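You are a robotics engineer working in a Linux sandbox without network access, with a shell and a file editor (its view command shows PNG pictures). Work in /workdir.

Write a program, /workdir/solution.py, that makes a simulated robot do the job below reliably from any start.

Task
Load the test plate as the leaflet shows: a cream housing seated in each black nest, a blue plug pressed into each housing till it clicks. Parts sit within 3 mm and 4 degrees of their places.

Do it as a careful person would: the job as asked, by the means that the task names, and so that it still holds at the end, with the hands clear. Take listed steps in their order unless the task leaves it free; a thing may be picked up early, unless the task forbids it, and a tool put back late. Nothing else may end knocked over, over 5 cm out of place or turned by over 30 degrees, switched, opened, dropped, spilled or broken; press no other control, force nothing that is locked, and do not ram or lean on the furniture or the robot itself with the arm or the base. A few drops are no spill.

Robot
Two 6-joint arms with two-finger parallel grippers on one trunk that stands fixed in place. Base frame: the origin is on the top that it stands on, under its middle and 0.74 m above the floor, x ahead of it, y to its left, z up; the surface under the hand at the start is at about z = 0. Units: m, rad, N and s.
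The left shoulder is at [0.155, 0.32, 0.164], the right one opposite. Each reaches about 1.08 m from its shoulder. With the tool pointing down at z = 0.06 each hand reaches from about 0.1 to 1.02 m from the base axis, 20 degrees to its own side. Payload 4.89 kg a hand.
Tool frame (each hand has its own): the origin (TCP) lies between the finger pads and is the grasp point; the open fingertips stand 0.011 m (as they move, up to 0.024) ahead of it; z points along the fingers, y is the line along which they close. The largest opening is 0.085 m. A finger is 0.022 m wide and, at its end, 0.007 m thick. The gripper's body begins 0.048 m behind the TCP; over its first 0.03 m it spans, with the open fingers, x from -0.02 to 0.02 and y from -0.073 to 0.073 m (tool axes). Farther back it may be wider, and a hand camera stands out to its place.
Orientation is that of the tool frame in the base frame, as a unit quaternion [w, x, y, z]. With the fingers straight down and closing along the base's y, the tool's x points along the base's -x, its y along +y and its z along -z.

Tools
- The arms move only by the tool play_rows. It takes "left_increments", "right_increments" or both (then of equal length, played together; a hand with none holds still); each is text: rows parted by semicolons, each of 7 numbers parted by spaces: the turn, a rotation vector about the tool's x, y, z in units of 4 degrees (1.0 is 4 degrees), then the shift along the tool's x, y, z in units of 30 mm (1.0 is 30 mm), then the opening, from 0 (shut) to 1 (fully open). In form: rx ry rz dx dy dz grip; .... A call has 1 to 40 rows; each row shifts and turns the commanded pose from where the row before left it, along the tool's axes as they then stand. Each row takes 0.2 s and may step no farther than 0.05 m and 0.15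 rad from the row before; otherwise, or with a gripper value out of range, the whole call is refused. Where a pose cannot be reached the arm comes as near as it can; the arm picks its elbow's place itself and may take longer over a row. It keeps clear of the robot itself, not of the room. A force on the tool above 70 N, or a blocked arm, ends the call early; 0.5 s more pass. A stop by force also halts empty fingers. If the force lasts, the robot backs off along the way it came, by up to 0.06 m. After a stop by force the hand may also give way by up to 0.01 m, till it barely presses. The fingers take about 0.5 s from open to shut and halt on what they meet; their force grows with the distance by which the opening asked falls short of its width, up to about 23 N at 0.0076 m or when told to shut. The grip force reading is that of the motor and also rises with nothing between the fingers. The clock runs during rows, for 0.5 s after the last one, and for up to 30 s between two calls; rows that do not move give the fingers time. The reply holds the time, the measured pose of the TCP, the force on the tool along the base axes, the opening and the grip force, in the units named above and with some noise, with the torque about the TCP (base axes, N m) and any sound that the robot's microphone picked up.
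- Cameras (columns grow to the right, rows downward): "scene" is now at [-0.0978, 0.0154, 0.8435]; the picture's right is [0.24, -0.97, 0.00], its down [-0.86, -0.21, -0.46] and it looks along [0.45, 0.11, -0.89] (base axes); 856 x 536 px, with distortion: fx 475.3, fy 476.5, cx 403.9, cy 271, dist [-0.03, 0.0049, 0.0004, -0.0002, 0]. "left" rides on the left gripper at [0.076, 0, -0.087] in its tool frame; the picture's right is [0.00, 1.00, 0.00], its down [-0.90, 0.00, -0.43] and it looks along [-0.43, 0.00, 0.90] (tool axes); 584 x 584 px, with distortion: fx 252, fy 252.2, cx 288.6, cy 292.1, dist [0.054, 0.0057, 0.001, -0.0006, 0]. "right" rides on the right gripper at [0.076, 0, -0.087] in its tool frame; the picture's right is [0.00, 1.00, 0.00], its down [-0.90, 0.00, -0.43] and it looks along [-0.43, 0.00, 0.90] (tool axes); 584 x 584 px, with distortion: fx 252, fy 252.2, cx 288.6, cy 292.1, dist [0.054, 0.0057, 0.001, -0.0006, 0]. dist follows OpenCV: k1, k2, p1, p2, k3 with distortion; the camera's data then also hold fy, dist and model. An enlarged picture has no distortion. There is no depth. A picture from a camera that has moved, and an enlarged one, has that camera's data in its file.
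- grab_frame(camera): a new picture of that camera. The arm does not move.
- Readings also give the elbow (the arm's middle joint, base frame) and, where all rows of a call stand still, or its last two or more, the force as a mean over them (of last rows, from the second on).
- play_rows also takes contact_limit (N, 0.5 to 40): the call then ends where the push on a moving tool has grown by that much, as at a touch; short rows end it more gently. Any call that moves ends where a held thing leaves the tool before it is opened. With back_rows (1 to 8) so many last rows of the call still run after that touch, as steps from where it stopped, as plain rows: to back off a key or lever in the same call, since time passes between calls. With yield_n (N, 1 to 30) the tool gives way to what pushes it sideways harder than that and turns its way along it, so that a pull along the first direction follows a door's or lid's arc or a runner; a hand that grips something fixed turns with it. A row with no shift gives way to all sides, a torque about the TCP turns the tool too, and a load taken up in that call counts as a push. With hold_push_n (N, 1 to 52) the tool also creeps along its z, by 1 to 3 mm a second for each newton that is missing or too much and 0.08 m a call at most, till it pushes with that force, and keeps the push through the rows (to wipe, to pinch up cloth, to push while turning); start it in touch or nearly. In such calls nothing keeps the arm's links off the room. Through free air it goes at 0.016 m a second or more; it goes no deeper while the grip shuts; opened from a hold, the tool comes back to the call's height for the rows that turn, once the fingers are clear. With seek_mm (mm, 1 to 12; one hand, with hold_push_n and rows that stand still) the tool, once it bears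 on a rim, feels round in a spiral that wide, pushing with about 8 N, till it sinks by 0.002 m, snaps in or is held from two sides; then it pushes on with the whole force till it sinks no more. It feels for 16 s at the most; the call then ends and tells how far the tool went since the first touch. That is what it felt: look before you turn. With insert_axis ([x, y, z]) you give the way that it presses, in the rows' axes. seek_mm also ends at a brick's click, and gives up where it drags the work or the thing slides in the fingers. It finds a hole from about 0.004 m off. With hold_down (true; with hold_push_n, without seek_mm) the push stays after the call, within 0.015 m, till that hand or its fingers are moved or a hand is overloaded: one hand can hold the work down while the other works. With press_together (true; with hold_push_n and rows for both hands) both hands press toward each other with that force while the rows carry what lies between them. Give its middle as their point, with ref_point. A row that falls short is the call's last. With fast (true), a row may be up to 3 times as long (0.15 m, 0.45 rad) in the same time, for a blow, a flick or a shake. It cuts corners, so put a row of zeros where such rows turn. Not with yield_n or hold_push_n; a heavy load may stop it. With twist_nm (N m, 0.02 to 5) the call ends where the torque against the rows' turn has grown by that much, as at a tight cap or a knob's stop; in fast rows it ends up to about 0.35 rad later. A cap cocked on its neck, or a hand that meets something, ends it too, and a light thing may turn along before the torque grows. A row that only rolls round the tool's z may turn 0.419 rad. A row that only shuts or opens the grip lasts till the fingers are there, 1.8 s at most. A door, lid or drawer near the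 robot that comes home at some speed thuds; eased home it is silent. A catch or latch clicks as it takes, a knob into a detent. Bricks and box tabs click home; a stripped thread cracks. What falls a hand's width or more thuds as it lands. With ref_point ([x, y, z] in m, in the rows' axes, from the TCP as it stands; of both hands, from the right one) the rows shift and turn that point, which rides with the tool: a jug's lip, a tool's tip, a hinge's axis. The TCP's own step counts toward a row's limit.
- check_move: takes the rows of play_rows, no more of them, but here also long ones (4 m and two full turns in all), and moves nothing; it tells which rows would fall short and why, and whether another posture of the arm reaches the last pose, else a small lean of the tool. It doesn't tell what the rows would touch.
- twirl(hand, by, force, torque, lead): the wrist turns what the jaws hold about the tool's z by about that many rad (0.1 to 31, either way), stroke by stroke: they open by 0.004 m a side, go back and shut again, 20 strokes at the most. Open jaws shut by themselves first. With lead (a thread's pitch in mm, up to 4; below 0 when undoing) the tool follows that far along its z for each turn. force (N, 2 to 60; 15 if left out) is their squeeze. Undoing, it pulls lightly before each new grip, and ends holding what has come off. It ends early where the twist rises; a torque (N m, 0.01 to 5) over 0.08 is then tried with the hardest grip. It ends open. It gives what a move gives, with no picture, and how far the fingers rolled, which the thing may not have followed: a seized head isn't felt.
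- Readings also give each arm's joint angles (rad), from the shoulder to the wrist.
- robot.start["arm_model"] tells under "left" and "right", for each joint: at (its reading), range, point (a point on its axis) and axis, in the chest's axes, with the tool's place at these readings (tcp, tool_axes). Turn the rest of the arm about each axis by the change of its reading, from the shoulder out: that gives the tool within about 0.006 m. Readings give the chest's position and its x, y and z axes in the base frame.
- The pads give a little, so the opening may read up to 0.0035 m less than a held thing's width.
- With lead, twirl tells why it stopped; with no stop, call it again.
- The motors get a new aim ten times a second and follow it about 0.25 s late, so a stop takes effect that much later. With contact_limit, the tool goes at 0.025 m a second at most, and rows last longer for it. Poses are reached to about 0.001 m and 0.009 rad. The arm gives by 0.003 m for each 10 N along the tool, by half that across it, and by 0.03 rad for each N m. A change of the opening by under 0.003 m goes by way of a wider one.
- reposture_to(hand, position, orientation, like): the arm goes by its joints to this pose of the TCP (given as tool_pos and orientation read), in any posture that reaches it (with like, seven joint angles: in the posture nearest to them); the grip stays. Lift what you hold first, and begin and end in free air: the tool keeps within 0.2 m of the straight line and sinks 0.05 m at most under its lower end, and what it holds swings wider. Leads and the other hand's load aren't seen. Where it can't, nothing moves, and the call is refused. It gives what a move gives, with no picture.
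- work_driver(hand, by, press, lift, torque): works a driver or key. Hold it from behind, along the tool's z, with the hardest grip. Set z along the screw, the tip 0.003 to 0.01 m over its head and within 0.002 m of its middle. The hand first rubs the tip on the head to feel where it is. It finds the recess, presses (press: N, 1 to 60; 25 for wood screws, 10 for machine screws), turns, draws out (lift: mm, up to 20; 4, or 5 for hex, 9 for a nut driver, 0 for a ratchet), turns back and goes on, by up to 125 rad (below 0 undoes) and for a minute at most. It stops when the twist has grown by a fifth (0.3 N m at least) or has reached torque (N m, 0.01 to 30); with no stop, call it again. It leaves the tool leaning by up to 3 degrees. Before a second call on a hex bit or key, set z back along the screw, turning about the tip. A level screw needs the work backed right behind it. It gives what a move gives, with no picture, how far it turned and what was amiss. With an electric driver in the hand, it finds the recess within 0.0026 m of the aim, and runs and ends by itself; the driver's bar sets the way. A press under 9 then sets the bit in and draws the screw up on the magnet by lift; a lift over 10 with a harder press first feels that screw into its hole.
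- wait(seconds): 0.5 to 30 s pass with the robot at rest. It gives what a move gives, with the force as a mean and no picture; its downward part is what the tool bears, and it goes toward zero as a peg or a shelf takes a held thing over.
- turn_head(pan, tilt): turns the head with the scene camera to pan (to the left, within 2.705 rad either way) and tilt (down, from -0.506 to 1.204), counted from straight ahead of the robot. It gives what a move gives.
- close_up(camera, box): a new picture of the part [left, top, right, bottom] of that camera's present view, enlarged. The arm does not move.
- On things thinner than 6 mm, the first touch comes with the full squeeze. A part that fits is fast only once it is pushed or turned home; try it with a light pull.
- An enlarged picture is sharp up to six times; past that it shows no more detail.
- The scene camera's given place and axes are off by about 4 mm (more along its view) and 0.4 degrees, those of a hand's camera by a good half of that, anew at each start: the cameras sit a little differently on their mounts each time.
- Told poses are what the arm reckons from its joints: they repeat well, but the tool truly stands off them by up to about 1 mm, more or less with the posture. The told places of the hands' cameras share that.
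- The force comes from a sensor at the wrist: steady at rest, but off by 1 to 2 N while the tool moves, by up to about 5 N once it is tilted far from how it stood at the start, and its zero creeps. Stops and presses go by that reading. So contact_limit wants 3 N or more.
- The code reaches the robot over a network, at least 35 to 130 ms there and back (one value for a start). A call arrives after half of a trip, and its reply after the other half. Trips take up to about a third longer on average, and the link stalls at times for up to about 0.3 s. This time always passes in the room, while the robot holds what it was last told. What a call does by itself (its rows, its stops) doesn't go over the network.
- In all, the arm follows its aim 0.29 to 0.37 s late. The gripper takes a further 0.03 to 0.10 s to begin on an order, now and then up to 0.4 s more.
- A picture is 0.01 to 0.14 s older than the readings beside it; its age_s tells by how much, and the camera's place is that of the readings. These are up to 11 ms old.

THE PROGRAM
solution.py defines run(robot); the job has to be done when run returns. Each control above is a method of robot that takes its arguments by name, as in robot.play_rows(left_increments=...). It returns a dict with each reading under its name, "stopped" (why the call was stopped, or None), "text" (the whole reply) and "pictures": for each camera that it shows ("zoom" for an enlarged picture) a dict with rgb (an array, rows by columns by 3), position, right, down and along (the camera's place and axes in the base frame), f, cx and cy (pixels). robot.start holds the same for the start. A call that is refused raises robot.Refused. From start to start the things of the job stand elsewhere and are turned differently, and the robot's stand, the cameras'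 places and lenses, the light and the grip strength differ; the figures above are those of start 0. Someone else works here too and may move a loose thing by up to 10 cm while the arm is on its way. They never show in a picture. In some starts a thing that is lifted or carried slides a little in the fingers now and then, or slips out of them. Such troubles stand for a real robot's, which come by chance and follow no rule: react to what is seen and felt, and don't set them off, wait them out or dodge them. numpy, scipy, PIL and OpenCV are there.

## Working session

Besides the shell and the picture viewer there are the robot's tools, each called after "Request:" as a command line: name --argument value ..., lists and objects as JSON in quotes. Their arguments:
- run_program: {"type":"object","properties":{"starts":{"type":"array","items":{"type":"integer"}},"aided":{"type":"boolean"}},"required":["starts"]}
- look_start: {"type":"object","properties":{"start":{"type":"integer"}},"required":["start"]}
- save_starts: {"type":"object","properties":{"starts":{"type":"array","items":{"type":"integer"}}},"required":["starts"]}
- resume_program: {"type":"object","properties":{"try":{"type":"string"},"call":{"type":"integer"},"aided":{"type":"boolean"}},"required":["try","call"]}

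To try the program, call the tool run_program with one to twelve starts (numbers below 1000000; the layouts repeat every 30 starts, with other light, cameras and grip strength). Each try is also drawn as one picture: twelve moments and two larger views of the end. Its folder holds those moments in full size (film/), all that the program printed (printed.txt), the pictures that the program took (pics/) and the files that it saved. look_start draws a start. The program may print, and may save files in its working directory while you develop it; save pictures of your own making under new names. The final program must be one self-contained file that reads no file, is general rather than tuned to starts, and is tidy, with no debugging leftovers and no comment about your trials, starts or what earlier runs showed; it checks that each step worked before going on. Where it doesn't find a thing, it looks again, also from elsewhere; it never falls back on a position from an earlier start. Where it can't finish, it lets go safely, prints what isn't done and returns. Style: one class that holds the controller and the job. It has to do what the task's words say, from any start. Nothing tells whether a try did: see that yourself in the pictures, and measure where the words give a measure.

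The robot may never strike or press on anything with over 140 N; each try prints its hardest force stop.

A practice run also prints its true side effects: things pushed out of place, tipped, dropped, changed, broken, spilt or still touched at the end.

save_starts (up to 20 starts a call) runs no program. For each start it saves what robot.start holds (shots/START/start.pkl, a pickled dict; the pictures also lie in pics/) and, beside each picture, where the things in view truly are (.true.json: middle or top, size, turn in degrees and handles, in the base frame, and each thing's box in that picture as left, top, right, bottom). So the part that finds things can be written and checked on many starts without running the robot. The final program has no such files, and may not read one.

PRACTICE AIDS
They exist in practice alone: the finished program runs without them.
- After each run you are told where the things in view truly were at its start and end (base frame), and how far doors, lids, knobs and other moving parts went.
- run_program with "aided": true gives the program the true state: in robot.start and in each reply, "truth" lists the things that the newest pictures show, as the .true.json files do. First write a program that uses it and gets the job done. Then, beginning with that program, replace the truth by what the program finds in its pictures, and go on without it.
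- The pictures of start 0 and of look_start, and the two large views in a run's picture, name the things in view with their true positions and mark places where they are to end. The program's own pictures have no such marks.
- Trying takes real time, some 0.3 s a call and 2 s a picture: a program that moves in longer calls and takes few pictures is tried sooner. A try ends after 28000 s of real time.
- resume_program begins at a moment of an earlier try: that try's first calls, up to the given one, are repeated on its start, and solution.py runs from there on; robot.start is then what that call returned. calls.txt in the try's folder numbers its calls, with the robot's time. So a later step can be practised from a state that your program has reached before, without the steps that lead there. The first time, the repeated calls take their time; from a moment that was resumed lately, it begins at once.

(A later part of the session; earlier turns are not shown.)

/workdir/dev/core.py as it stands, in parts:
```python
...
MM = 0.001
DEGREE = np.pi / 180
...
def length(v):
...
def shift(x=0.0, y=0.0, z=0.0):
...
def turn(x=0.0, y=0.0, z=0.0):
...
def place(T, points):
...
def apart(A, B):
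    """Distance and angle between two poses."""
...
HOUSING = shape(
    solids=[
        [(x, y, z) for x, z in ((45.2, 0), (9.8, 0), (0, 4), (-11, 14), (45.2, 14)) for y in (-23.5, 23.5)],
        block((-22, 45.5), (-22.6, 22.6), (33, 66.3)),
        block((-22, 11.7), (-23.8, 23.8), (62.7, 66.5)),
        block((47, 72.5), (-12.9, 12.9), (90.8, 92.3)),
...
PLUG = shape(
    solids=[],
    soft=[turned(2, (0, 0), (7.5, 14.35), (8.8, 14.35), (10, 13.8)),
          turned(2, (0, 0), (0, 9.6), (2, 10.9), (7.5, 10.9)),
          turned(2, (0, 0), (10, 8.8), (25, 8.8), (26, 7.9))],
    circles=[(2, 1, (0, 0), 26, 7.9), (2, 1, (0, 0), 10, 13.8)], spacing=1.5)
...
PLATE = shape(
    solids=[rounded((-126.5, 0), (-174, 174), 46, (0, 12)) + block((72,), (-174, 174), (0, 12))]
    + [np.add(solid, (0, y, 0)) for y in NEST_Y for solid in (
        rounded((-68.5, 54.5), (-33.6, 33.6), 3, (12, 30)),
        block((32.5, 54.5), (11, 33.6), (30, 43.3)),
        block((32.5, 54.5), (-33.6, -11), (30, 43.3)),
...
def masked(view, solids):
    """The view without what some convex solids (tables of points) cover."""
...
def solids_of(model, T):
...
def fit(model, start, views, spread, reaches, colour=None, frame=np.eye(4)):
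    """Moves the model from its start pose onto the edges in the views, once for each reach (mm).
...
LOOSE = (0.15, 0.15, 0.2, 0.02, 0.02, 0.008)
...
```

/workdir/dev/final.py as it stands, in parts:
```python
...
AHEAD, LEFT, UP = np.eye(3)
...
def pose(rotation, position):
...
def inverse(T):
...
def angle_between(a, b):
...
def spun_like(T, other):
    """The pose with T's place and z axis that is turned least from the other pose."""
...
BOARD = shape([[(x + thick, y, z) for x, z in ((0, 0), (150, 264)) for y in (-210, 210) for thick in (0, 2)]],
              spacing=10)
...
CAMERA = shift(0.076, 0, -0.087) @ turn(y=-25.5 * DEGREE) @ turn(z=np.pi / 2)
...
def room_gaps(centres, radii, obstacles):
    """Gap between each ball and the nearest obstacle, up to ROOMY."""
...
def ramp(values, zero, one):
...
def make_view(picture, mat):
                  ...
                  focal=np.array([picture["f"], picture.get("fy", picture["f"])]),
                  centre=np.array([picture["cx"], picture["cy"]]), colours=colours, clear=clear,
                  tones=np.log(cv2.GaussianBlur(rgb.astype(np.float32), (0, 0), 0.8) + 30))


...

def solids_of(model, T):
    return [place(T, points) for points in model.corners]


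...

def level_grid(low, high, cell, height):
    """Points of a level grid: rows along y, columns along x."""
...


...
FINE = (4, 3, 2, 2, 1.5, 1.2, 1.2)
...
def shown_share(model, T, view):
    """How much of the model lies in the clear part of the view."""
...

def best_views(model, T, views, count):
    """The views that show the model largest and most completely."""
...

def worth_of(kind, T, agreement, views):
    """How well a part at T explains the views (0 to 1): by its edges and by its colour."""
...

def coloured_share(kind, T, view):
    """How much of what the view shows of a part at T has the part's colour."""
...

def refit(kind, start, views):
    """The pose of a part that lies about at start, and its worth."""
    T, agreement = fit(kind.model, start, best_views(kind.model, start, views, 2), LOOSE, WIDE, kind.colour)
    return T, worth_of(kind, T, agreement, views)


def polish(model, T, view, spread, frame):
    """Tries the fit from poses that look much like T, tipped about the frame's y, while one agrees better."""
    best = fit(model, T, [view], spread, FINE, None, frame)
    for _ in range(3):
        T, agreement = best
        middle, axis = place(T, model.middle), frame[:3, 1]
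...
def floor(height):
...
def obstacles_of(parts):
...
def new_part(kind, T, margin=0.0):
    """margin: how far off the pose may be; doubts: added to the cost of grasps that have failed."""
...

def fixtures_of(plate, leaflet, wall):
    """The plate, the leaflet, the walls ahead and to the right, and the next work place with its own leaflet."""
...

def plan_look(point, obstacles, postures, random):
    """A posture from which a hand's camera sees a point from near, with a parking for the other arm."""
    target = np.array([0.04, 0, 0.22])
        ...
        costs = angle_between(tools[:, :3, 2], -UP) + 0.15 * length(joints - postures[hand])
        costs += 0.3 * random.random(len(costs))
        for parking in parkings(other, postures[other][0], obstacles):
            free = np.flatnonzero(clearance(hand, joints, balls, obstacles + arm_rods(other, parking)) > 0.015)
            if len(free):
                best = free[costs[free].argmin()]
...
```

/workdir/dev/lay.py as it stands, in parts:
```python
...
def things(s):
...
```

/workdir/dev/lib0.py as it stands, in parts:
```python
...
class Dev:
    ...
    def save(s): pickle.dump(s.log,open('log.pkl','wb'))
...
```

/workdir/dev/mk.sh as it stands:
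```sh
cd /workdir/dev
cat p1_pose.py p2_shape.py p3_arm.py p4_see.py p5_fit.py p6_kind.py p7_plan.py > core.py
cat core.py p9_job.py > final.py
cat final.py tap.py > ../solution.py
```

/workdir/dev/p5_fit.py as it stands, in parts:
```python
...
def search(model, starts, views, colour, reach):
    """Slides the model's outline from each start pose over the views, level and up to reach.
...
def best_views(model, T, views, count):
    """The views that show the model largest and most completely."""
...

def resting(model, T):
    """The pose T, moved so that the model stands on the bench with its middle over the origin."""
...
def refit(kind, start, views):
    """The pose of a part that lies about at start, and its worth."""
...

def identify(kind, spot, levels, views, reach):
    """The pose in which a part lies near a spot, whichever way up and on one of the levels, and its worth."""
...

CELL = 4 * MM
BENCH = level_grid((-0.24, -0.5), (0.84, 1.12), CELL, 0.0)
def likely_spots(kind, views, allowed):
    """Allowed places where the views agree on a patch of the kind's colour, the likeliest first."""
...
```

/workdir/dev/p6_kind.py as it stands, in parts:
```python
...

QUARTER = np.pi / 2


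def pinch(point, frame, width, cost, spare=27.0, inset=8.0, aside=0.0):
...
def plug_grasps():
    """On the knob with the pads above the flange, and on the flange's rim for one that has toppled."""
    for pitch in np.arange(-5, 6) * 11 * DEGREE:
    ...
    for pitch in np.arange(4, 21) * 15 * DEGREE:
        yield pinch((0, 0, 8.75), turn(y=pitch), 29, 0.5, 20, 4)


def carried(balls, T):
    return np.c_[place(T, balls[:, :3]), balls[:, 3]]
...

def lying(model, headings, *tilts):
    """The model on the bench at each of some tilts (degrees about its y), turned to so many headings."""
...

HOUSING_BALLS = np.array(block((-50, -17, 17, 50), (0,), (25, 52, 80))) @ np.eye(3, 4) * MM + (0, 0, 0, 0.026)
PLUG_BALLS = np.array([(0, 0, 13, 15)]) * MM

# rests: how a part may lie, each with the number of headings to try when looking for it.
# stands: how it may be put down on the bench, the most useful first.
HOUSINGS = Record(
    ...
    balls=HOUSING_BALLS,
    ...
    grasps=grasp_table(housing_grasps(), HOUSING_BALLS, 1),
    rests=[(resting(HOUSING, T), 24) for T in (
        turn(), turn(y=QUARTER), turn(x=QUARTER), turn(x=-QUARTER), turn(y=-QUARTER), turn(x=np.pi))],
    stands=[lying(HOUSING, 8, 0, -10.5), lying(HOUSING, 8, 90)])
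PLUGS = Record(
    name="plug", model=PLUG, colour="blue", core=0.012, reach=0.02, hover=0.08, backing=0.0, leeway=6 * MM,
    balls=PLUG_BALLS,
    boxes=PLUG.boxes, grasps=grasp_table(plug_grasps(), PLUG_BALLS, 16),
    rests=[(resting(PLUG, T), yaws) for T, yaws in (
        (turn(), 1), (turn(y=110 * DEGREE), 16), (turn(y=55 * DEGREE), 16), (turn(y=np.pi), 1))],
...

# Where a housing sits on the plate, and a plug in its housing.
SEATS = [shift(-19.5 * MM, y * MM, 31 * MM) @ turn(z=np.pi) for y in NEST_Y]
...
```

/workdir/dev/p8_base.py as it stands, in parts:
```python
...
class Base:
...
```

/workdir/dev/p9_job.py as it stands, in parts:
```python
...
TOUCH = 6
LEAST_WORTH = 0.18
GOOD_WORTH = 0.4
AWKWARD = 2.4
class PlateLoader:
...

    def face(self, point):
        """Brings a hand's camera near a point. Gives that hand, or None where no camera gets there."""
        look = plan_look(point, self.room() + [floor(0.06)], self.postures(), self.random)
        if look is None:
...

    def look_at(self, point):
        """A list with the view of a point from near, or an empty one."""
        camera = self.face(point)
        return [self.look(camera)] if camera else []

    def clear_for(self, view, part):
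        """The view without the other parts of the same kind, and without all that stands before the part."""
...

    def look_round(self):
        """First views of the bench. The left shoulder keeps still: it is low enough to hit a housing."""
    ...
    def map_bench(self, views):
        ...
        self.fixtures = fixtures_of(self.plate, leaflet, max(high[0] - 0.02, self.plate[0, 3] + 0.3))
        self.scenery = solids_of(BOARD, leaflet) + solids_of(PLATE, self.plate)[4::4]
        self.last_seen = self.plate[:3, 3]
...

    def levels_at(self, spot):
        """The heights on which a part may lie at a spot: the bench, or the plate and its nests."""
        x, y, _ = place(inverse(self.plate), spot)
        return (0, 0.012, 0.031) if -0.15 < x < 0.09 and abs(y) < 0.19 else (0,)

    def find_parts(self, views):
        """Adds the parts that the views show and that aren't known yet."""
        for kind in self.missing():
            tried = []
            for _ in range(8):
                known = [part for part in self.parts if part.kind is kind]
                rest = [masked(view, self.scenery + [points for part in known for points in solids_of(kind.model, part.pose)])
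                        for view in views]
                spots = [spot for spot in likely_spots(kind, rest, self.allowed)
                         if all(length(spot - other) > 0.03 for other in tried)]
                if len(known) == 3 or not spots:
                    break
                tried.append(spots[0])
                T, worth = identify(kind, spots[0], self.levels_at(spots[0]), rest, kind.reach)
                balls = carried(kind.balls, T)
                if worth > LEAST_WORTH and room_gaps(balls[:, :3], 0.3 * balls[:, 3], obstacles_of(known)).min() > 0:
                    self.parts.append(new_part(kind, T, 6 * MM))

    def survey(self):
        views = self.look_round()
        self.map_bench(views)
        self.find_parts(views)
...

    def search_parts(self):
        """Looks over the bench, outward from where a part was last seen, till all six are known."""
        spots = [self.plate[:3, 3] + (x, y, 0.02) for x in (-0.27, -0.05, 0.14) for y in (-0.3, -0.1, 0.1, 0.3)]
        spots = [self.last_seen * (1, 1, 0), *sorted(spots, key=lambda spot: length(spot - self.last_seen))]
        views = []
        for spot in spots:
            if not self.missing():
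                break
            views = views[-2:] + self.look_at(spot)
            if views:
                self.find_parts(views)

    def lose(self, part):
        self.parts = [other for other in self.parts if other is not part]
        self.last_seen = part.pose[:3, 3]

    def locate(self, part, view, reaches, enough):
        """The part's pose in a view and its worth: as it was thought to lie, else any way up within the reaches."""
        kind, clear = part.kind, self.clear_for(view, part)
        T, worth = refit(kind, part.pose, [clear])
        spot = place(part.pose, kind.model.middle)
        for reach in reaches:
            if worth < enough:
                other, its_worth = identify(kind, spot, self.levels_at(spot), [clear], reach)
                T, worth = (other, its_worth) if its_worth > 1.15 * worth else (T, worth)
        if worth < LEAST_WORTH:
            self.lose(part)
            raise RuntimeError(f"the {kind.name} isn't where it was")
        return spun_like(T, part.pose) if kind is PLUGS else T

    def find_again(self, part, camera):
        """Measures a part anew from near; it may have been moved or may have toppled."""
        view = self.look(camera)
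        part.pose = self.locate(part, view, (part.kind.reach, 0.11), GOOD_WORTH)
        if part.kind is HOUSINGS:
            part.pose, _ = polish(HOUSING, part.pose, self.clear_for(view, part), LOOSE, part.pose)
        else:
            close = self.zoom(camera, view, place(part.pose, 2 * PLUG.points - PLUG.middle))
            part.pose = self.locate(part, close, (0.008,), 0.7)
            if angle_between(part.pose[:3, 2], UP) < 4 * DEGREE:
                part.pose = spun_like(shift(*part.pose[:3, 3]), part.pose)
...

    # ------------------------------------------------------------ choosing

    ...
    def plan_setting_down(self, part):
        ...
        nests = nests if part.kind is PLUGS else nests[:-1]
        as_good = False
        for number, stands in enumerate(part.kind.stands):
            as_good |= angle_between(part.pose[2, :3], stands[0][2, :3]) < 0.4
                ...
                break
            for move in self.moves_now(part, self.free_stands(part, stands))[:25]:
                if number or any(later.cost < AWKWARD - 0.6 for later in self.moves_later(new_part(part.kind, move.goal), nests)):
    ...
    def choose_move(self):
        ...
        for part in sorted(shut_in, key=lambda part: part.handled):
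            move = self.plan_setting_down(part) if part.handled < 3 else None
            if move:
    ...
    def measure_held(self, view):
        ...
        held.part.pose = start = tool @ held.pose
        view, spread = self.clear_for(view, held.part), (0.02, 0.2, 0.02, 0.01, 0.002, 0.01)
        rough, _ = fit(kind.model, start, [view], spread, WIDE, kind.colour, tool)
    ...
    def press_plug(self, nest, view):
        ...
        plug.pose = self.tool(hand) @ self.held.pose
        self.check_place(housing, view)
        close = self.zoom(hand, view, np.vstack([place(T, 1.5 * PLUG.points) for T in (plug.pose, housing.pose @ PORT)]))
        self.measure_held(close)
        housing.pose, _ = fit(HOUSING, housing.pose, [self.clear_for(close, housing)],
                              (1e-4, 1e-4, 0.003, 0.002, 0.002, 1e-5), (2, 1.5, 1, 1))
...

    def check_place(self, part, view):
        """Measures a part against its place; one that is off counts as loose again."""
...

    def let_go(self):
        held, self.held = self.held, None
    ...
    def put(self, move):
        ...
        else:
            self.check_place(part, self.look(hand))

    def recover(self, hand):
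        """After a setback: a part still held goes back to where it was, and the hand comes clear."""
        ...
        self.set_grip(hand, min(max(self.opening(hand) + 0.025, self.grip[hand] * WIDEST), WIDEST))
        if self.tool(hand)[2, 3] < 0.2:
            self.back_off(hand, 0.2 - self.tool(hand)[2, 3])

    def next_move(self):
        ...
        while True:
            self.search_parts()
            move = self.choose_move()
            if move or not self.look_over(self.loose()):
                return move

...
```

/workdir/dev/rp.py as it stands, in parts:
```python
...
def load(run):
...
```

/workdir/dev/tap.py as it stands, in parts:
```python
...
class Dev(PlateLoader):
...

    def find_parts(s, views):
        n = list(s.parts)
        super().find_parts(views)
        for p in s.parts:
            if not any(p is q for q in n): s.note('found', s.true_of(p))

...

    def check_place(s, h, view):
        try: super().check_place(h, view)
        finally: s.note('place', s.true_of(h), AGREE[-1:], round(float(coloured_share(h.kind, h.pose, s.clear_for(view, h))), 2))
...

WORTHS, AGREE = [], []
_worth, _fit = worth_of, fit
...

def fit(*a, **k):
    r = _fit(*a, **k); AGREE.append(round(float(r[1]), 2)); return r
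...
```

View /tmp/a.png

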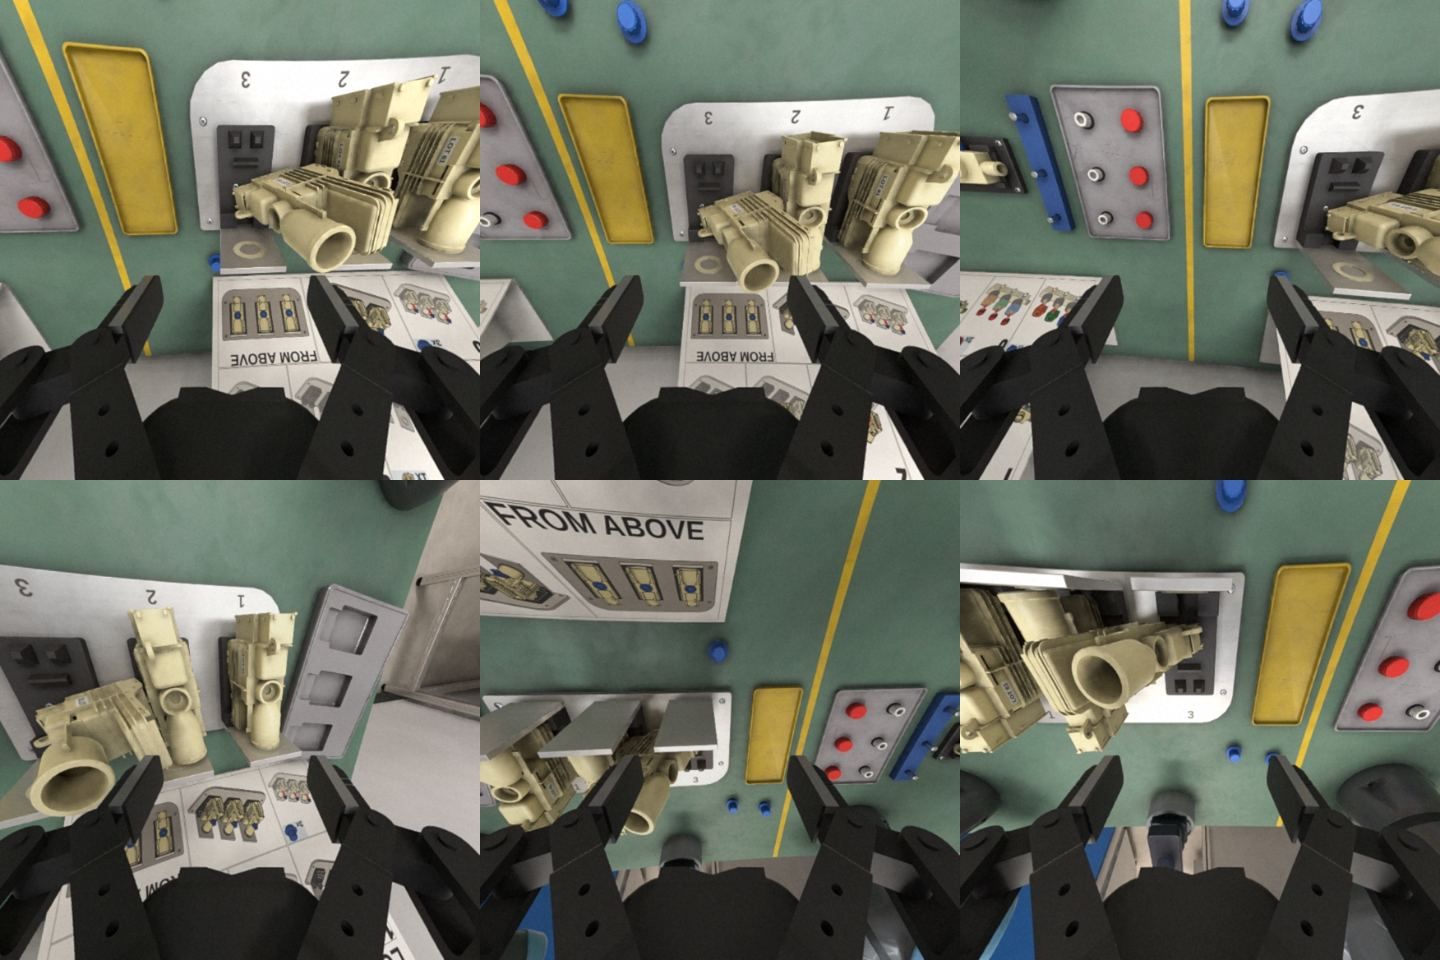

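```bash
cd /workdir/dev && python3 - <<'EOF'
s=open('p5_fit.py').read()
old=s[s.index("def identify(kind"):s.index("CELL = 4 * MM")]
new='''def identify(kind, rests, spot, levels, views, reach):
    """The pose in which a part lies near a spot, in one of the rests on one of the levels, and its worth."""
    def liking(pair):
        return pair[1] * (1 if pair[0][2, 2] > 0.9 else 0.85)

    starts = [shift(*spot[:2], level) @ rest for level in levels for rest in rests]
    views = best_views(kind.model, starts[0], views, 3)
    found = sorted(search(kind.model, starts, views, kind.colour, reach), key=liking, reverse=True)
    tried, results = [], [(starts[0], 0.0)]
    for start, match in found:
        if match < max(0.13, 0.6 * found[0][1]) or len(tried) > 7 * len(levels) + len(rests) / 80:
            break
        if all(apart(start, other)[1] > 0.6 or abs(start - other)[2, 3] > 0.01 for other in tried):
            tried.append(start)
            results.append(refit(kind, start, views))
    return max(results, key=liking)


'''
s=s.replace(old,new)
old=s[s.index("def resting(model, T):"):s.index("LOOSE = ")]
new='''def lying(model, headings, *turns):
    """The model on the bench with its middle over the origin: in each turn, at so many headings."""
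    return [turn(z=k * 2 * np.pi / headings) @ shift(*-place(T, model.middle)[:2], -place(T, model.points)[:, 2].min()) @ T
            for T in turns for k in range(headings)]


'''
s=s.replace(old,new)
open('p5_fit.py','w').write(s)

s=open('p6_kind.py').read()
old=s[s.index("def lying(model"):s.index("HOUSING_BALLS = ")]
new='''def tipped(*degrees):
    return [turn(y=angle * DEGREE) for angle in degrees]


def every_way_up(count):
    """Turns that bring evenly spread sides of a thing to the top."""
    return [turn(y=np.arccos(1 - (2 * k + 1) / count)) @ turn(z=2.4 * k) for k in range(count)]


ON_SIDE = [turn(x=QUARTER), turn(x=-QUARTER)]
'''
s=s.replace(old,new)
old=s[s.index("    rests=[(resting(HOUSING"):s.index("PLUGS = Record(")]
new='''    rests=lying(HOUSING, 24, *tipped(0, 90, -90, 180), *ON_SIDE), tumbles=lying(HOUSING, 18, *every_way_up(100)),
    stands=[lying(HOUSING, 8, *turns) for turns in (tipped(0, -10.5), tipped(90), ON_SIDE)])
'''
s=s.replace(old,new)
old=s[s.index("    rests=[(resting(PLUG"):s.index("# Where a housing sits")]
new='''    rests=lying(PLUG, 1, *tipped(0, 180)) + lying(PLUG, 16, *tipped(57, 110)),
    tumbles=lying(PLUG, 16, *tipped(25, 45, 70, 90, 125, 150)),
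    stands=[lying(PLUG, 8 if tilt else 1, *tipped(tilt)) for tilt in (0, 57, 110, 135)])

'''
s=s.replace(old,new)
s=s.replace("# rests: how a part may lie, each with the number of headings to try when looking for it.","# rests: how a part may lie on level ground; tumbles: how else it may lie, leaning on something.")
open('p6_kind.py','w').write(s)
EOF
sh mk.sh; cat > t8.py <<'EOF'
from rp import *
from PIL import Image
import time
L=load('024_start43')
plate=shift(.3555,.0645)
known=[plate@SEATS[0],plate@SEATS[1]]
ims=[]
for idx in ((72,),(72,75),(72,126),(75,84,126),(133,139,142)):
    vs=[masked(view_at(L,i),[p for T in known for p in solids_of(HOUSING,T)]+solids_of(PLATE,plate)[4::4]) for i in idx]
    allowed=length(BENCH[...,:2]-(.33,0))<.25
    spots=likely_spots(HOUSINGS,vs,allowed); print(idx,[mm(s[:2]) for s in spots[:3]])
    t=time.time(); T,w=identify(HOUSINGS,HOUSINGS.tumbles,spots[0] if len(spots) else (.33,-.04,0),(0,.031),vs,.07)
    print('   ',mm(place(T,HOUSING.middle)),np.round(T[2,:3],2),round(w,2),round(time.time()-t,1))
    ims.append(cv2.resize(overlay(vs[0],[(HOUSING,T,(255,0,0))],crop=place(T,HOUSING.points)),(420,420)))
Image.fromarray(np.hstack(ims)).save('/tmp/a.png')
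EOF
python3 t8.py
```

```text
(72,) [[376.0, -4.0], [376.0, 152.0], [444.0, 160.0]]
    [358.8, -1.2, 75.2] [0.88 0.45 0.14] 0.15 8.6
(72, 75) [[380.0, 8.0], [376.0, 144.0], [432.0, 136.0]]
    [357.5, 1.7, 52.4] [0.21 0.27 0.94] 0.12 18.9
(72, 126) [[360.0, -12.0], [376.0, 148.0], [260.0, -20.0]]
    [355.6, 14.6, 49.3] [ 0.12  0.08 -0.99] 0.11 23.1
(75, 84, 126) [[360.0, 12.0], [500.0, 28.0], [572.0, -56.0]]
    [351.5, 18.5, 66.8] [ 0.6   0.01 -0.8 ] 0.13 27.2
(133, 139, 142) [[360.0, -8.0], [572.0, -56.0], [576.0, -12.0]]
    [365.3, -13.8, 79.0] [ 0.91 -0.15 -0.38] 0.1 26.9
```

View /tmp/a.png

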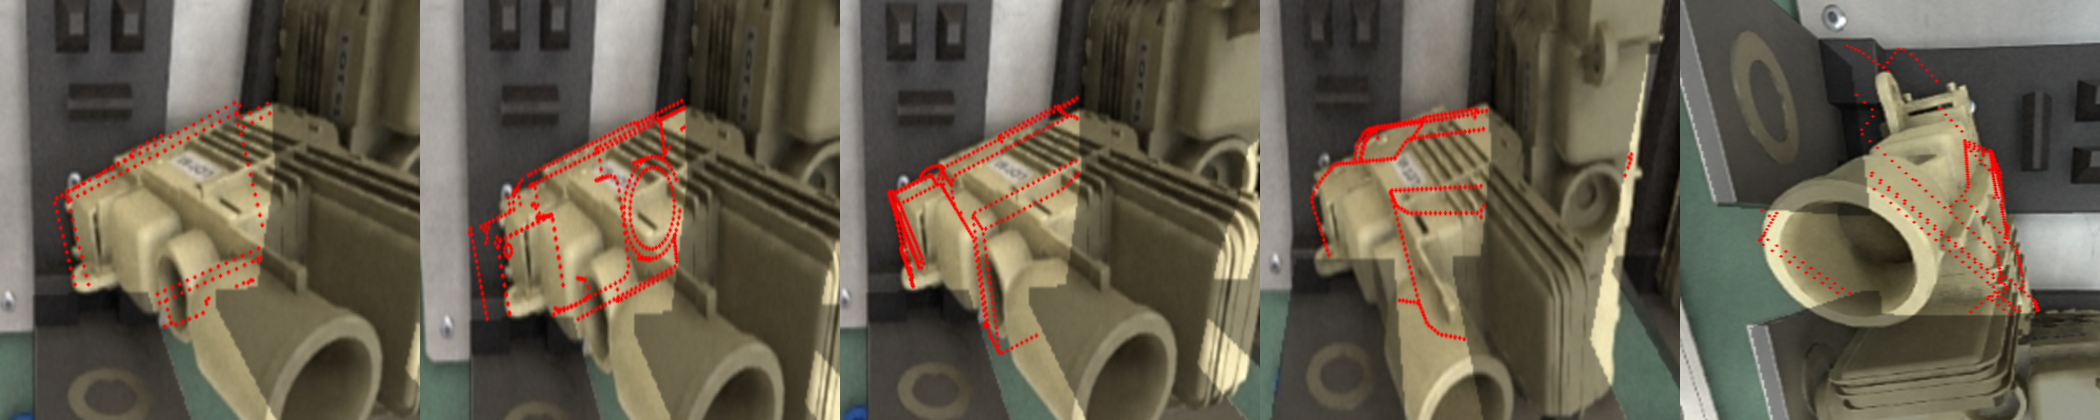

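```bash
cd /workdir/dev && cat > t8.py <<'EOF'
from rp import *
from PIL import Image
import time
L=load('024_start43')
plate=shift(.3555,.0645)
known=[p for T in [plate@SEATS[0],plate@SEATS[1]] for p in solids_of(HOUSING,T)]
ups=solids_of(PLATE,plate)[4::4]
ims=[]
kind=HOUSINGS
for idx in ((72,),(72,75),(72,126),(75,84,126),(133,139,142)):
    raw=[view_at(L,i) for i in idx]
    vs=[masked(v,known) for v in raw]
    spot=np.array([.36,-.01,0])
    t=time.time()
    starts=[shift(*spot[:2],level)@r for level in (0,.031) for r in kind.tumbles]
    found=sorted(search(HOUSING,starts,vs,'cream',.05),key=lambda p:-p[1])
    tried=[];res=[]
    for k,(S,m) in enumerate(found):
        if len(tried)==40: break
        if all(apart(S,o)[1]>.4 or abs(S-o)[2,3]>.01 for o in tried):
            tried.append(S)
            T,_=fit(HOUSING,S,vs,(.3,.3,.3,.02,.02,.02),(16,12,8,6,5),'cream')
            mid=place(T,HOUSING.middle)
            fv=[masked(v,[p for p in known+ups if length(p.mean(0)-v.eye)<length(mid-v.eye)-.015]) for v in raw]
            T,a=fit(HOUSING,T,fv,LOOSE,(8,6,5,4,3,2,2,1.5,1.2))
            res.append((a*search(HOUSING,[T],vs,'cream',2*MM)[0][1],a,m,len(tried),T))
    res.sort(key=lambda r:-r[0])
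    print(idx,round(time.time()-t,1),'top match',round(found[0][1],2))
    for w,a,m,k,T in res[:4]: print('   ',mm(place(T,HOUSING.middle)),np.round(T[2,:3],2),round(w,2),round(a,2),round(m,2),k)
    T=res[0][-1]
    ims.append(cv2.resize(overlay(raw[0],[(HOUSING,T,(255,0,0))],crop=place(T,HOUSING.points)),(380,380)))
Image.fromarray(np.hstack(ims)).save('/tmp/a.png')
EOF
python3 t8.py
```

```text
(72,) 8.3 top match 0.57
    [359.4, -0.4, 104.5] [-0.96 -0.06  0.29] 0.28 0.52 0.51 15
    [395.5, 17.4, 48.2] [ 0.34  0.1  -0.94] 0.2 0.4 0.5 23
    [358.3, 19.7, 87.0] [ 0.53 -0.41 -0.74] 0.17 0.35 0.5 29
    [378.5, -5.8, 79.0] [0.99 0.14 0.04] 0.16 0.3 0.49 35
(72, 75) 19.4 top match 0.51
    [359.8, 0.6, 103.3] [-0.96 -0.06  0.29] 0.26 0.49 0.51 2
    [362.7, 2.7, 94.6] [ 0.96 -0.06  0.26] 0.16 0.29 0.49 4
    [360.9, 3.8, 96.5] [ 0.96 -0.1   0.27] 0.15 0.27 0.47 14
    [365.5, -0.2, 104.0] [-0.95 -0.04  0.3 ] 0.14 0.26 0.49 6
(72, 126) 17.5 top match 0.44
    [360.1, 0.7, 102.6] [-0.96 -0.06  0.29] 0.23 0.49 0.41 6
    [371.0, -27.7, 67.9] [-0.99  0.03 -0.16] 0.14 0.29 0.39 23
    [357.5, 15.0, 43.0] [ 0.12 -0.06 -0.99] 0.13 0.29 0.4 13
    [356.9, 17.4, 93.6] [ 0.63 -0.19 -0.75] 0.12 0.31 0.39 21
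(75, 84, 126) 34.1 top match 0.46
    [360.0, 0.7, 102.7] [-0.96 -0.06  0.28] 0.2 0.44 0.39 16
    [361.8, -1.5, 102.1] [-0.96 -0.08  0.26] 0.15 0.32 0.46 1
    [366.8, -18.7, 76.1] [0.99 0.11 0.11] 0.11 0.25 0.45 2
    [365.1, -3.7, 100.6] [0.94 0.06 0.32] 0.11 0.28 0.38 26
(133, 139, 142) 27.6 top match 0.37
    [360.4, -1.0, 103.8] [-0.96 -0.06  0.28] 0.19 0.53 0.32 38
    [360.4, -1.0, 103.8] [-0.96 -0.06  0.28] 0.19 0.52 0.35 4
    [370.7, -20.6, 92.7] [ 0.99  0.14 -0.02] 0.1 0.3 0.35 3
    [359.6, -6.1, 77.8] [ 0.87  0.15 -0.47] 0.09 0.27 0.35 5
```

View /tmp/a.png

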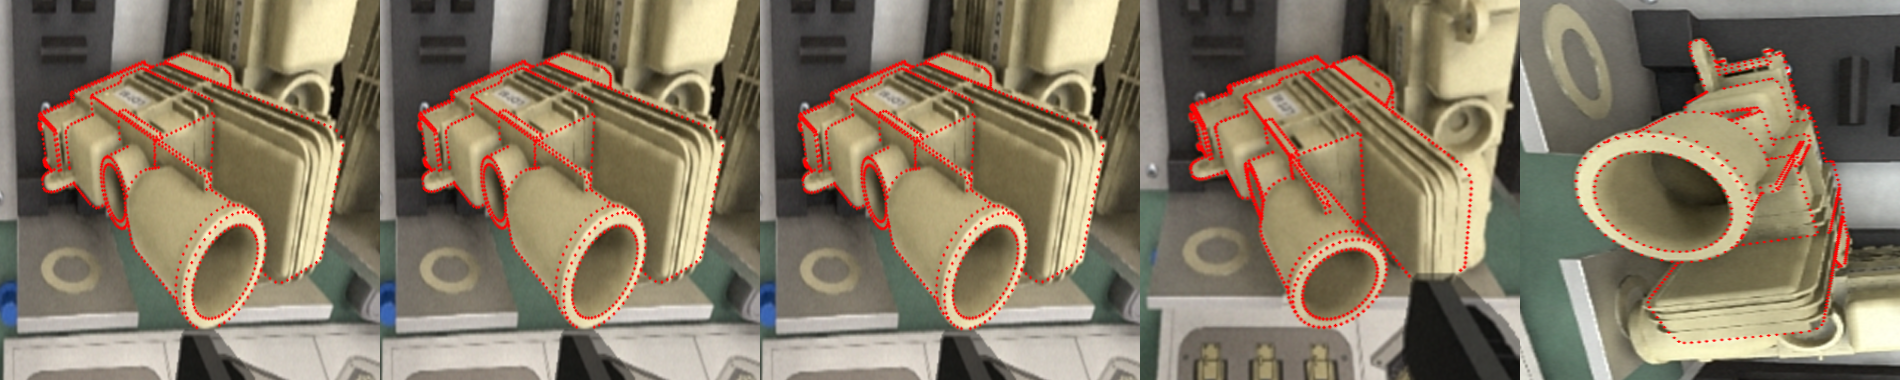

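```bash
cd /workdir/dev && python3 - <<'EOF'
s=open('p4_see.py').read()
s=s.replace('''def solids_of(model, T):''','''def among(view, things):
    """The view with the things known to be in it: pairs of a convex solid and the colours that it shows."""
    return Record(**{**vars(view), "things": things})


def uncovered(view, point, colour="none"):
    """The view without the things that stand before a point, and without those that show a colour."""
    distance = length(point - view.eye) - 0.015
    return masked(view, [points for points, colours in view.things
                         if colour in colours or length(points.mean(0) - view.eye) < distance])


def solids_of(model, T):''')
open('p4_see.py','w').write(s)

s=open('p5_fit.py').read()
old=s[s.index("def worth_of(kind"):s.index("def coloured_share")]
s=s.replace(old,'')
old=s[s.index("def refit(kind"):s.index("def polish(")]
new='''def refit(kind, start, views):
    """The pose of a part that lies about at start, and its worth: how well its edges and colour fit (0 to 1)."""
    middle = place(start, kind.model.middle)
    plain = [uncovered(view, middle, kind.colour) for view in views]
    T, _ = fit(kind.model, start, plain, LOOSE, (16, 12, 8, 6, 5), kind.colour)
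    T, agreement = fit(kind.model, T, [uncovered(view, middle) for view in views], LOOSE, (6, *FINE))
    shown = np.mean([shown_share(kind.model, T, view) for view in plain])
    return T, agreement * search(kind.model, [T], plain, kind.colour, 2 * MM)[0][1] / np.sqrt(max(shown, 0.4))


'''
s=s.replace(old,new)
old=s[s.index("def best_views("):s.index("def lying(")]
new='''def best_views(model, T, views, count, colour="none"):
    """The views that show the model largest and most completely."""
    middle = place(T, model.middle)
    worth = [shown_share(model, T, uncovered(view, middle, colour)) ** 3 * np.sqrt(view.focal[0]) / length(view.eye - middle)
             for view in views]
    return [views[k] for k in np.argsort(worth)[::-1][:count]]


'''
s=s.replace(old,new)
old=s[s.index("    views = best_views(kind.model, starts[0], views, 3)"):s.index("    return max(results, key=liking)")]
new='''    views = best_views(kind.model, starts[0], views, 3, kind.colour)
    top = max((place(T, kind.model.middle) for T in starts), key=lambda middle: middle[2])
    found = search(kind.model, starts, [uncovered(view, top, kind.colour) for view in views], kind.colour, reach)
    found.sort(key=liking, reverse=True)
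    tried, results = [], [(starts[0], 0.0)]
    for start, match in found:
        if match < max(0.13, 0.6 * found[0][1]) or len(tried) > 7 * len(levels) + len(rests) / 60:
            break
        if all(apart(start, other)[1] > 0.45 or abs(start - other)[2, 3] > 0.01 for other in tried):
            tried.append(start)
            results.append(refit(kind, start, views[:2]))
'''
s=s.replace(old,new)
open('p5_fit.py','w').write(s)
s=open('p4_see.py').read()
s=s.replace("colours=colours, clear=clear,\n","colours=colours, clear=clear, things=[],\n")
open('p4_see.py','w').write(s)

s=open('p6_kind.py').read()
s=s.replace('''    """On the knob with the pads above the flange, and on the flange's rim for one that has toppled."""''','''    """On the knob with the pads above the flange; on the flange's rim or end to end for one that has toppled."""''')
s=s.replace('''        yield pinch((0, 0, 8.75), turn(y=pitch), 29, 0.5, 20, 4)
''','''        yield pinch((0, 0, 8.75), turn(y=pitch), 29, 0.5, 20, 4)
    for side in ON_SIDE:
        yield pinch((0, 0, 13), side, 26, 0.6, 20, 5)
''')
s=s.replace("ON_SIDE = [turn(x=QUARTER), turn(x=-QUARTER)]\n","")
s=s.replace("QUARTER = np.pi / 2\n","QUARTER = np.pi / 2\nON_SIDE = [turn(x=QUARTER), turn(x=-QUARTER)]\n")
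open('p6_kind.py','w').write(s)

s=open('p9_job.py').read()
old=s[s.index("    def clear_for(self, view, part):"):s.index("    def look_round(self):")]
new='''    def things(self, without=None):
        """All that is known to show in the pictures, as convex solids with their colours."""
        return self.scenery + [(points, part.kind.colour) for part in self.parts if part is not without
                               for points in solids_of(part.kind.model, part.pose)]

    def clear_for(self, view, part, colour="none"):
        """The view without all that stands before a part, and without the other things of a colour."""
        return uncovered(among(view, self.things(part)), middle_of(part), colour)

'''
s=s.replace(old,new)
s=s.replace("self.scenery = solids_of(BOARD, leaflet) + solids_of(PLATE, self.plate)[4::4]",
 '''self.scenery = [(solids_of(BOARD, leaflet)[0], "cream blue")]
        self.scenery += [(upright, "") for upright in solids_of(PLATE, self.plate)[4::4]]''')
old=s[s.index("    def levels_at(self, spot):"):s.index("    def survey(self):")]
new='''    def levels_at(self, spot):
        """The heights on which a part may lie near a spot: the bench, or the plate and its nests."""
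        x, y, _ = place(inverse(self.plate), spot)
        return (0, 0.012, 0.031) if -0.15 < x < 0.09 and abs(y) < 0.19 else (0,)

    def find_parts(self, views, tumbled=False):
        """Adds the parts that the views show and that aren't known yet."""
        for kind in self.missing():
            tried = []
            while kind in self.missing() and len(tried) < (3 if tumbled else 8):
                views = [among(view, self.things()) for view in views]
                rest = [masked(view, [points for points, _ in view.things]) for view in views]
                spots = [spot for spot in likely_spots(kind, rest, self.allowed)
                         if all(length(spot - other) > 0.03 for other in tried)]
                if not spots:
                    break
                tried.append(spots[0])
                levels = self.levels_at(spots[0])
                found = identify(kind, kind.rests, spots[0], levels, views, kind.reach)
                if tumbled and found[1] < GOOD_WORTH:
                    found = better(found, identify(kind, kind.tumbles, spots[0], levels[::2], views, kind.reach))
                balls = carried(kind.balls, found[0])
                if found[1] > LEAST_WORTH and room_gaps(balls[:, :3], 0.3 * balls[:, 3], obstacles_of(self.parts)).min() > 0:
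                    self.parts.append(new_part(kind, found[0], ROUGH))

'''
s=s.replace(old,new)
old=s[s.index("    def search_parts(self):"):s.index("    # ------------------------------------------------------------ choosing")]
new='''    def search_parts(self):
        """Looks over the bench, outward from where a part was last seen, till all six are known."""
        spots = [self.plate[:3, 3] + (x, y, 0) for x in (-0.27, -0.05, 0.14) for y in (-0.3, -0.1, 0.1, 0.3)]
        views = []
        for spot in [self.last_seen, *sorted(spots, key=lambda spot: length(spot - self.last_seen))]:
            if self.missing():
                spot = (*spot[:2], 0.08 if HOUSINGS in self.missing() else 0.02)
                views = views[-1:] or self.look_at(spot)
                views += self.look_at(spot, [view.eye for view in views])
                self.find_parts(views, tumbled=True)

    def lose(self, part):
        """Forgets a part, which may have fallen and may have knocked others."""
        self.parts = [other for other in self.parts if other is not part]
        self.last_seen = part.pose[:3, 3]
        for other in self.parts:
            if part.kind is HOUSINGS and length((other.pose - part.pose)[:2, 3]) < 0.2:
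                other.margin = ROUGH

    def locate(self, part, view, reaches, enough):
        """The part's pose in a view: as it was thought to lie, else any way up within the reaches."""
        kind, views, spot = part.kind, [among(view, self.things(part))], middle_of(part)
        found, levels = refit(kind, part.pose, views), self.levels_at(spot)
        for reach in reaches:
            if found[1] < enough:
                found = better(found, identify(kind, kind.rests, spot, levels, views, reach))
        if found[1] < enough / 2:
            found = better(found, identify(kind, kind.tumbles, spot, levels[::2], views, reaches[0]))
        if found[1] < LEAST_WORTH:
            self.lose(part)
            raise RuntimeError(f"the {kind.name} isn't where it was")
        return spun_like(found[0], part.pose) if kind is PLUGS else found[0]

    def settle_plug(self, plug, view):
        """A plug's size tells its distance only roughly: slides it along the line of sight onto what it lies on."""
        if angle_between(plug.pose[:3, 2], UP) < 4 * DEGREE:
            plug.pose = spun_like(shift(*plug.pose[:3, 3]), plug.pose)
        lowest = place(plug.pose, PLUG.points)[:, 2].min()
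        spot = place(inverse(self.plate), middle_of(plug))[:2]
        under = ((PLATE.boxes[:, 0, :2] < spot) & (spot < PLATE.boxes[:, 1, :2])).all(1)
        air = lowest - max([top for top in PLATE.boxes[under, 1, 2] if top < lowest + 4 * MM], default=0)
        sight = middle_of(plug) - view.eye
        plug.pose = shift(*sight / -sight[2] * (air - MM if air < 0.013 else 5 * MM)) @ plug.pose

    def find_again(self, part, camera):
        """Measures a part anew from near; it may have been moved or may have toppled."""
        view = self.look(camera)
        part.pose, part.margin = self.locate(part, view, (part.kind.reach, 0.11), GOOD_WORTH), MM
        if part.kind is HOUSINGS:
            part.pose, _ = polish(HOUSING, part.pose, self.clear_for(view, part), LOOSE, part.pose)
        else:
            close = self.zoom(camera, view, place(part.pose, 2 * PLUG.points - PLUG.middle))
            part.pose = self.locate(part, close, (0.008,), 0.7)
            self.settle_plug(part, close)

    def look_over(self, parts):
        """Looks from near at the parts that are only roughly known. False if there was none."""
        rough = [part for part in parts if part.margin == ROUGH]
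        for part in rough:
            part.margin = MM
            camera = self.face(middle_of(part))
            if camera and (part.nest is None or not self.is_in_place(part, self.look(camera))):
                self.find_again(part, camera)
        return bool(rough)

'''
s=s.replace(old,new)
s=s.replace('''    def face(self, point):
        """Brings a hand's camera near a point. Gives that hand, or None where no camera gets there."""
        look = plan_look(point, self.room() + [floor(0.06)], self.postures(), self.random)''','''    def face(self, point, eyes=()):
        """Brings a hand's camera near a point, away from earlier eyes. Gives that hand, or None."""
        look = plan_look(point, eyes, self.room() + [floor(0.06)], self.postures(), self.random)''')
s=s.replace('''    def look_at(self, point):
        """A list with the view of a point from near, or an empty one."""
        camera = self.face(point)''','''    def look_at(self, point, eyes=()):
        """A list with the view of a point from near, or an empty one where no camera gets there."""
        camera = self.face(point, eyes)''')
old=s[s.index("        as_good = False\n"):s.index("            for move in self.moves_now(part, self.free_stands")]
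new='''        upright = angle_between(part.pose[:3, 2], UP) < 0.3
        for number, stands in enumerate(part.kind.stands[:1 if upright else None]):
'''
s=s.replace(old,new)
s=s.replace("if part.handled < 3 else None","if part.handled < (3 if best else 7) else None")
old=s[s.index("    def check_place(self, part, view):"):s.index("    def let_go(self):")]
new='''    def is_in_place(self, part, view):
        """Measures a part against its place; one that is off counts as loose again."""
        self.measure_plate(view)
        aim = self.plate @ SEATS[part.nest] if part.kind is HOUSINGS else self.place_of(PLUGS, part.nest)
        view = self.clear_for(view, part, part.kind.colour)
        part.pose, agreement = fit(part.kind.model, aim, [view], (1e-4, 1e-4, 0.03, 0.005, 0.005, 1e-5), FINE)
        distance, angle = apart(part.pose, aim)
        if (agreement < 0.33 or coloured_share(part.kind, part.pose, view) < 0.7
                or distance > part.kind.leeway or angle > 4 * DEGREE):
            part.nest, part.margin = None, ROUGH
        return part.nest is not None

'''
s=s.replace(old,new)
s=s.replace('''        self.check_place(housing, view)
''','''        if not self.is_in_place(housing, view):
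            raise RuntimeError("the housing has left its place")
''')
s=s.replace('''        else:
            self.check_place(part, self.look(hand))
''','''        elif not self.is_in_place(part, self.look(hand)):
            raise RuntimeError(f"the {part.kind.name} hasn't stayed in its place")
''')
s=s.replace("view, spread = self.clear_for(view, held.part), (0.02","view, spread = self.clear_for(view, held.part, kind.colour), (0.02")
s=s.replace("[self.clear_for(close, housing)]","[self.clear_for(close, housing, HOUSINGS.colour)]")
s=s.replace('''            self.search_parts()
            move = self.choose_move()
''','''            self.search_parts()
            self.look_over([part for part in self.parts if part.nest is not None])
            move = self.choose_move()
''')
s=s.replace('''        if self.tool(hand)[2, 3] < 0.2:
            self.back_off(hand, 0.2 - self.tool(hand)[2, 3])''','''        if self.tool(hand)[2, 3] < 0.24:
            self.back_off(hand, 0.24 - self.tool(hand)[2, 3])''')
s=s.replace("LEAST_WORTH = 0.18\n","ROUGH = 6 * MM\nLEAST_WORTH = 0.18\n")
open('p9_job.py','w').write(s)

s=open('p5_fit.py').read()
s=s.replace('''def level_grid(''','''def better(known, other):
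    """Of two pairs (thing, score), the known one unless the other scores clearly higher."""
    return other if other[1] > 1.15 * known[1] else known


def level_grid(''')
open('p5_fit.py','w').write(s)

s=open('p7_plan.py').read()
s=s.replace('''def fixtures_of(''','''def middle_of(part):
    return place(part.pose, part.kind.model.middle)


def fixtures_of(''')
s=s.replace('''def plan_look(point, obstacles, postures, random):
    """A posture from which a hand's camera sees a point from near, with a parking for the other arm."""''','''def plan_look(point, eyes, obstacles, postures, random):
    """A posture from which a hand's camera sees a point from near, and a parking for the other arm.

    It keeps away from the eyes: the places from which the point has been seen before.
    """''')
s=s.replace('''        costs += 0.3 * random.random(len(costs))
''','''        costs += 0.3 * random.random(len(costs))
        for eye in eyes:
            costs += ramp(length((tools @ CAMERA)[:, :3, 3] - eye), 0.15, 0)
''')
open('p7_plan.py','w').write(s)

s=open('tap.py').read()
s=s.replace('''    def check_place(s, h, view):
        try: super().check_place(h, view)''','''    def is_in_place(s, h, view):
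        try: return super().is_in_place(h, view)''')
s=s.replace('''    def find_parts(s, views):
        n = list(s.parts)
        super().find_parts(views)
        for p in s.parts:
            if not any(p is q for q in n): s.note('found', s.true_of(p))''','''    def find_parts(s, views, **k):
        n = list(s.parts); IDENT.clear()
        super().find_parts(views, **k)
        s.note('identify', IDENT)
        for p in s.parts:
            if not any(p is q for q in n): s.note('found', s.true_of(p))''')
old=s[s.index("WORTHS, AGREE = [], []"):s.index("def fit(*a")]
new='''WORTHS, AGREE, IDENT = [], [], []
_refit, _fit, _identify = refit, fit, identify


def refit(*a):
    r = _refit(*a); WORTHS.append(round(float(r[1]), 2)); return r


def identify(*a):
    r = _identify(*a); IDENT.append(round(float(r[1]), 2)); return r


'''
s=s.replace(old,new)
open('tap.py','w').write(s)
EOF
sh mk.sh; cat bench.py; python3 -c "exec(open('/workdir/dev/final.py').read()); print(len(PLUGS.grasps.cost),len(HOUSINGS.grasps.cost))"
```

```text
from rp import *
import os
def ppose(t): return shift(*t['centre'])@turn(x=t['tilt']*DEGREE*0)@shift(*-PLUG.middle)
def cases(runs):
    """held views: (run, i, kind, view, true pose)"""
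    for run in runs:
        L=load(run)
        for i,(n,a,r) in enumerate(L):
            if n in('grab_frame','close_up') and a['camera'] in SIDE:
                st=state(L,i);h=a['camera']
                if st[h+'_gripper_force']<10: continue
                v=view_at(L,i)
                tr=v.truth or view_at(L,i-1).truth
                c=[t for t in tr if ('hous' in t['name'] or t['name']=='test plug')]
                if not c: continue
                t=min(c,key=lambda t:length(np.array(t['centre'])-v.tool[:3,3]))
                if t['tilt']>4: continue
                if 'hous' in t['name']: yield run,i,HOUSINGS,v,hpose({**t,'tilt':0}),n
                else: yield run,i,PLUGS,v,ppose(t),n
480 159
```

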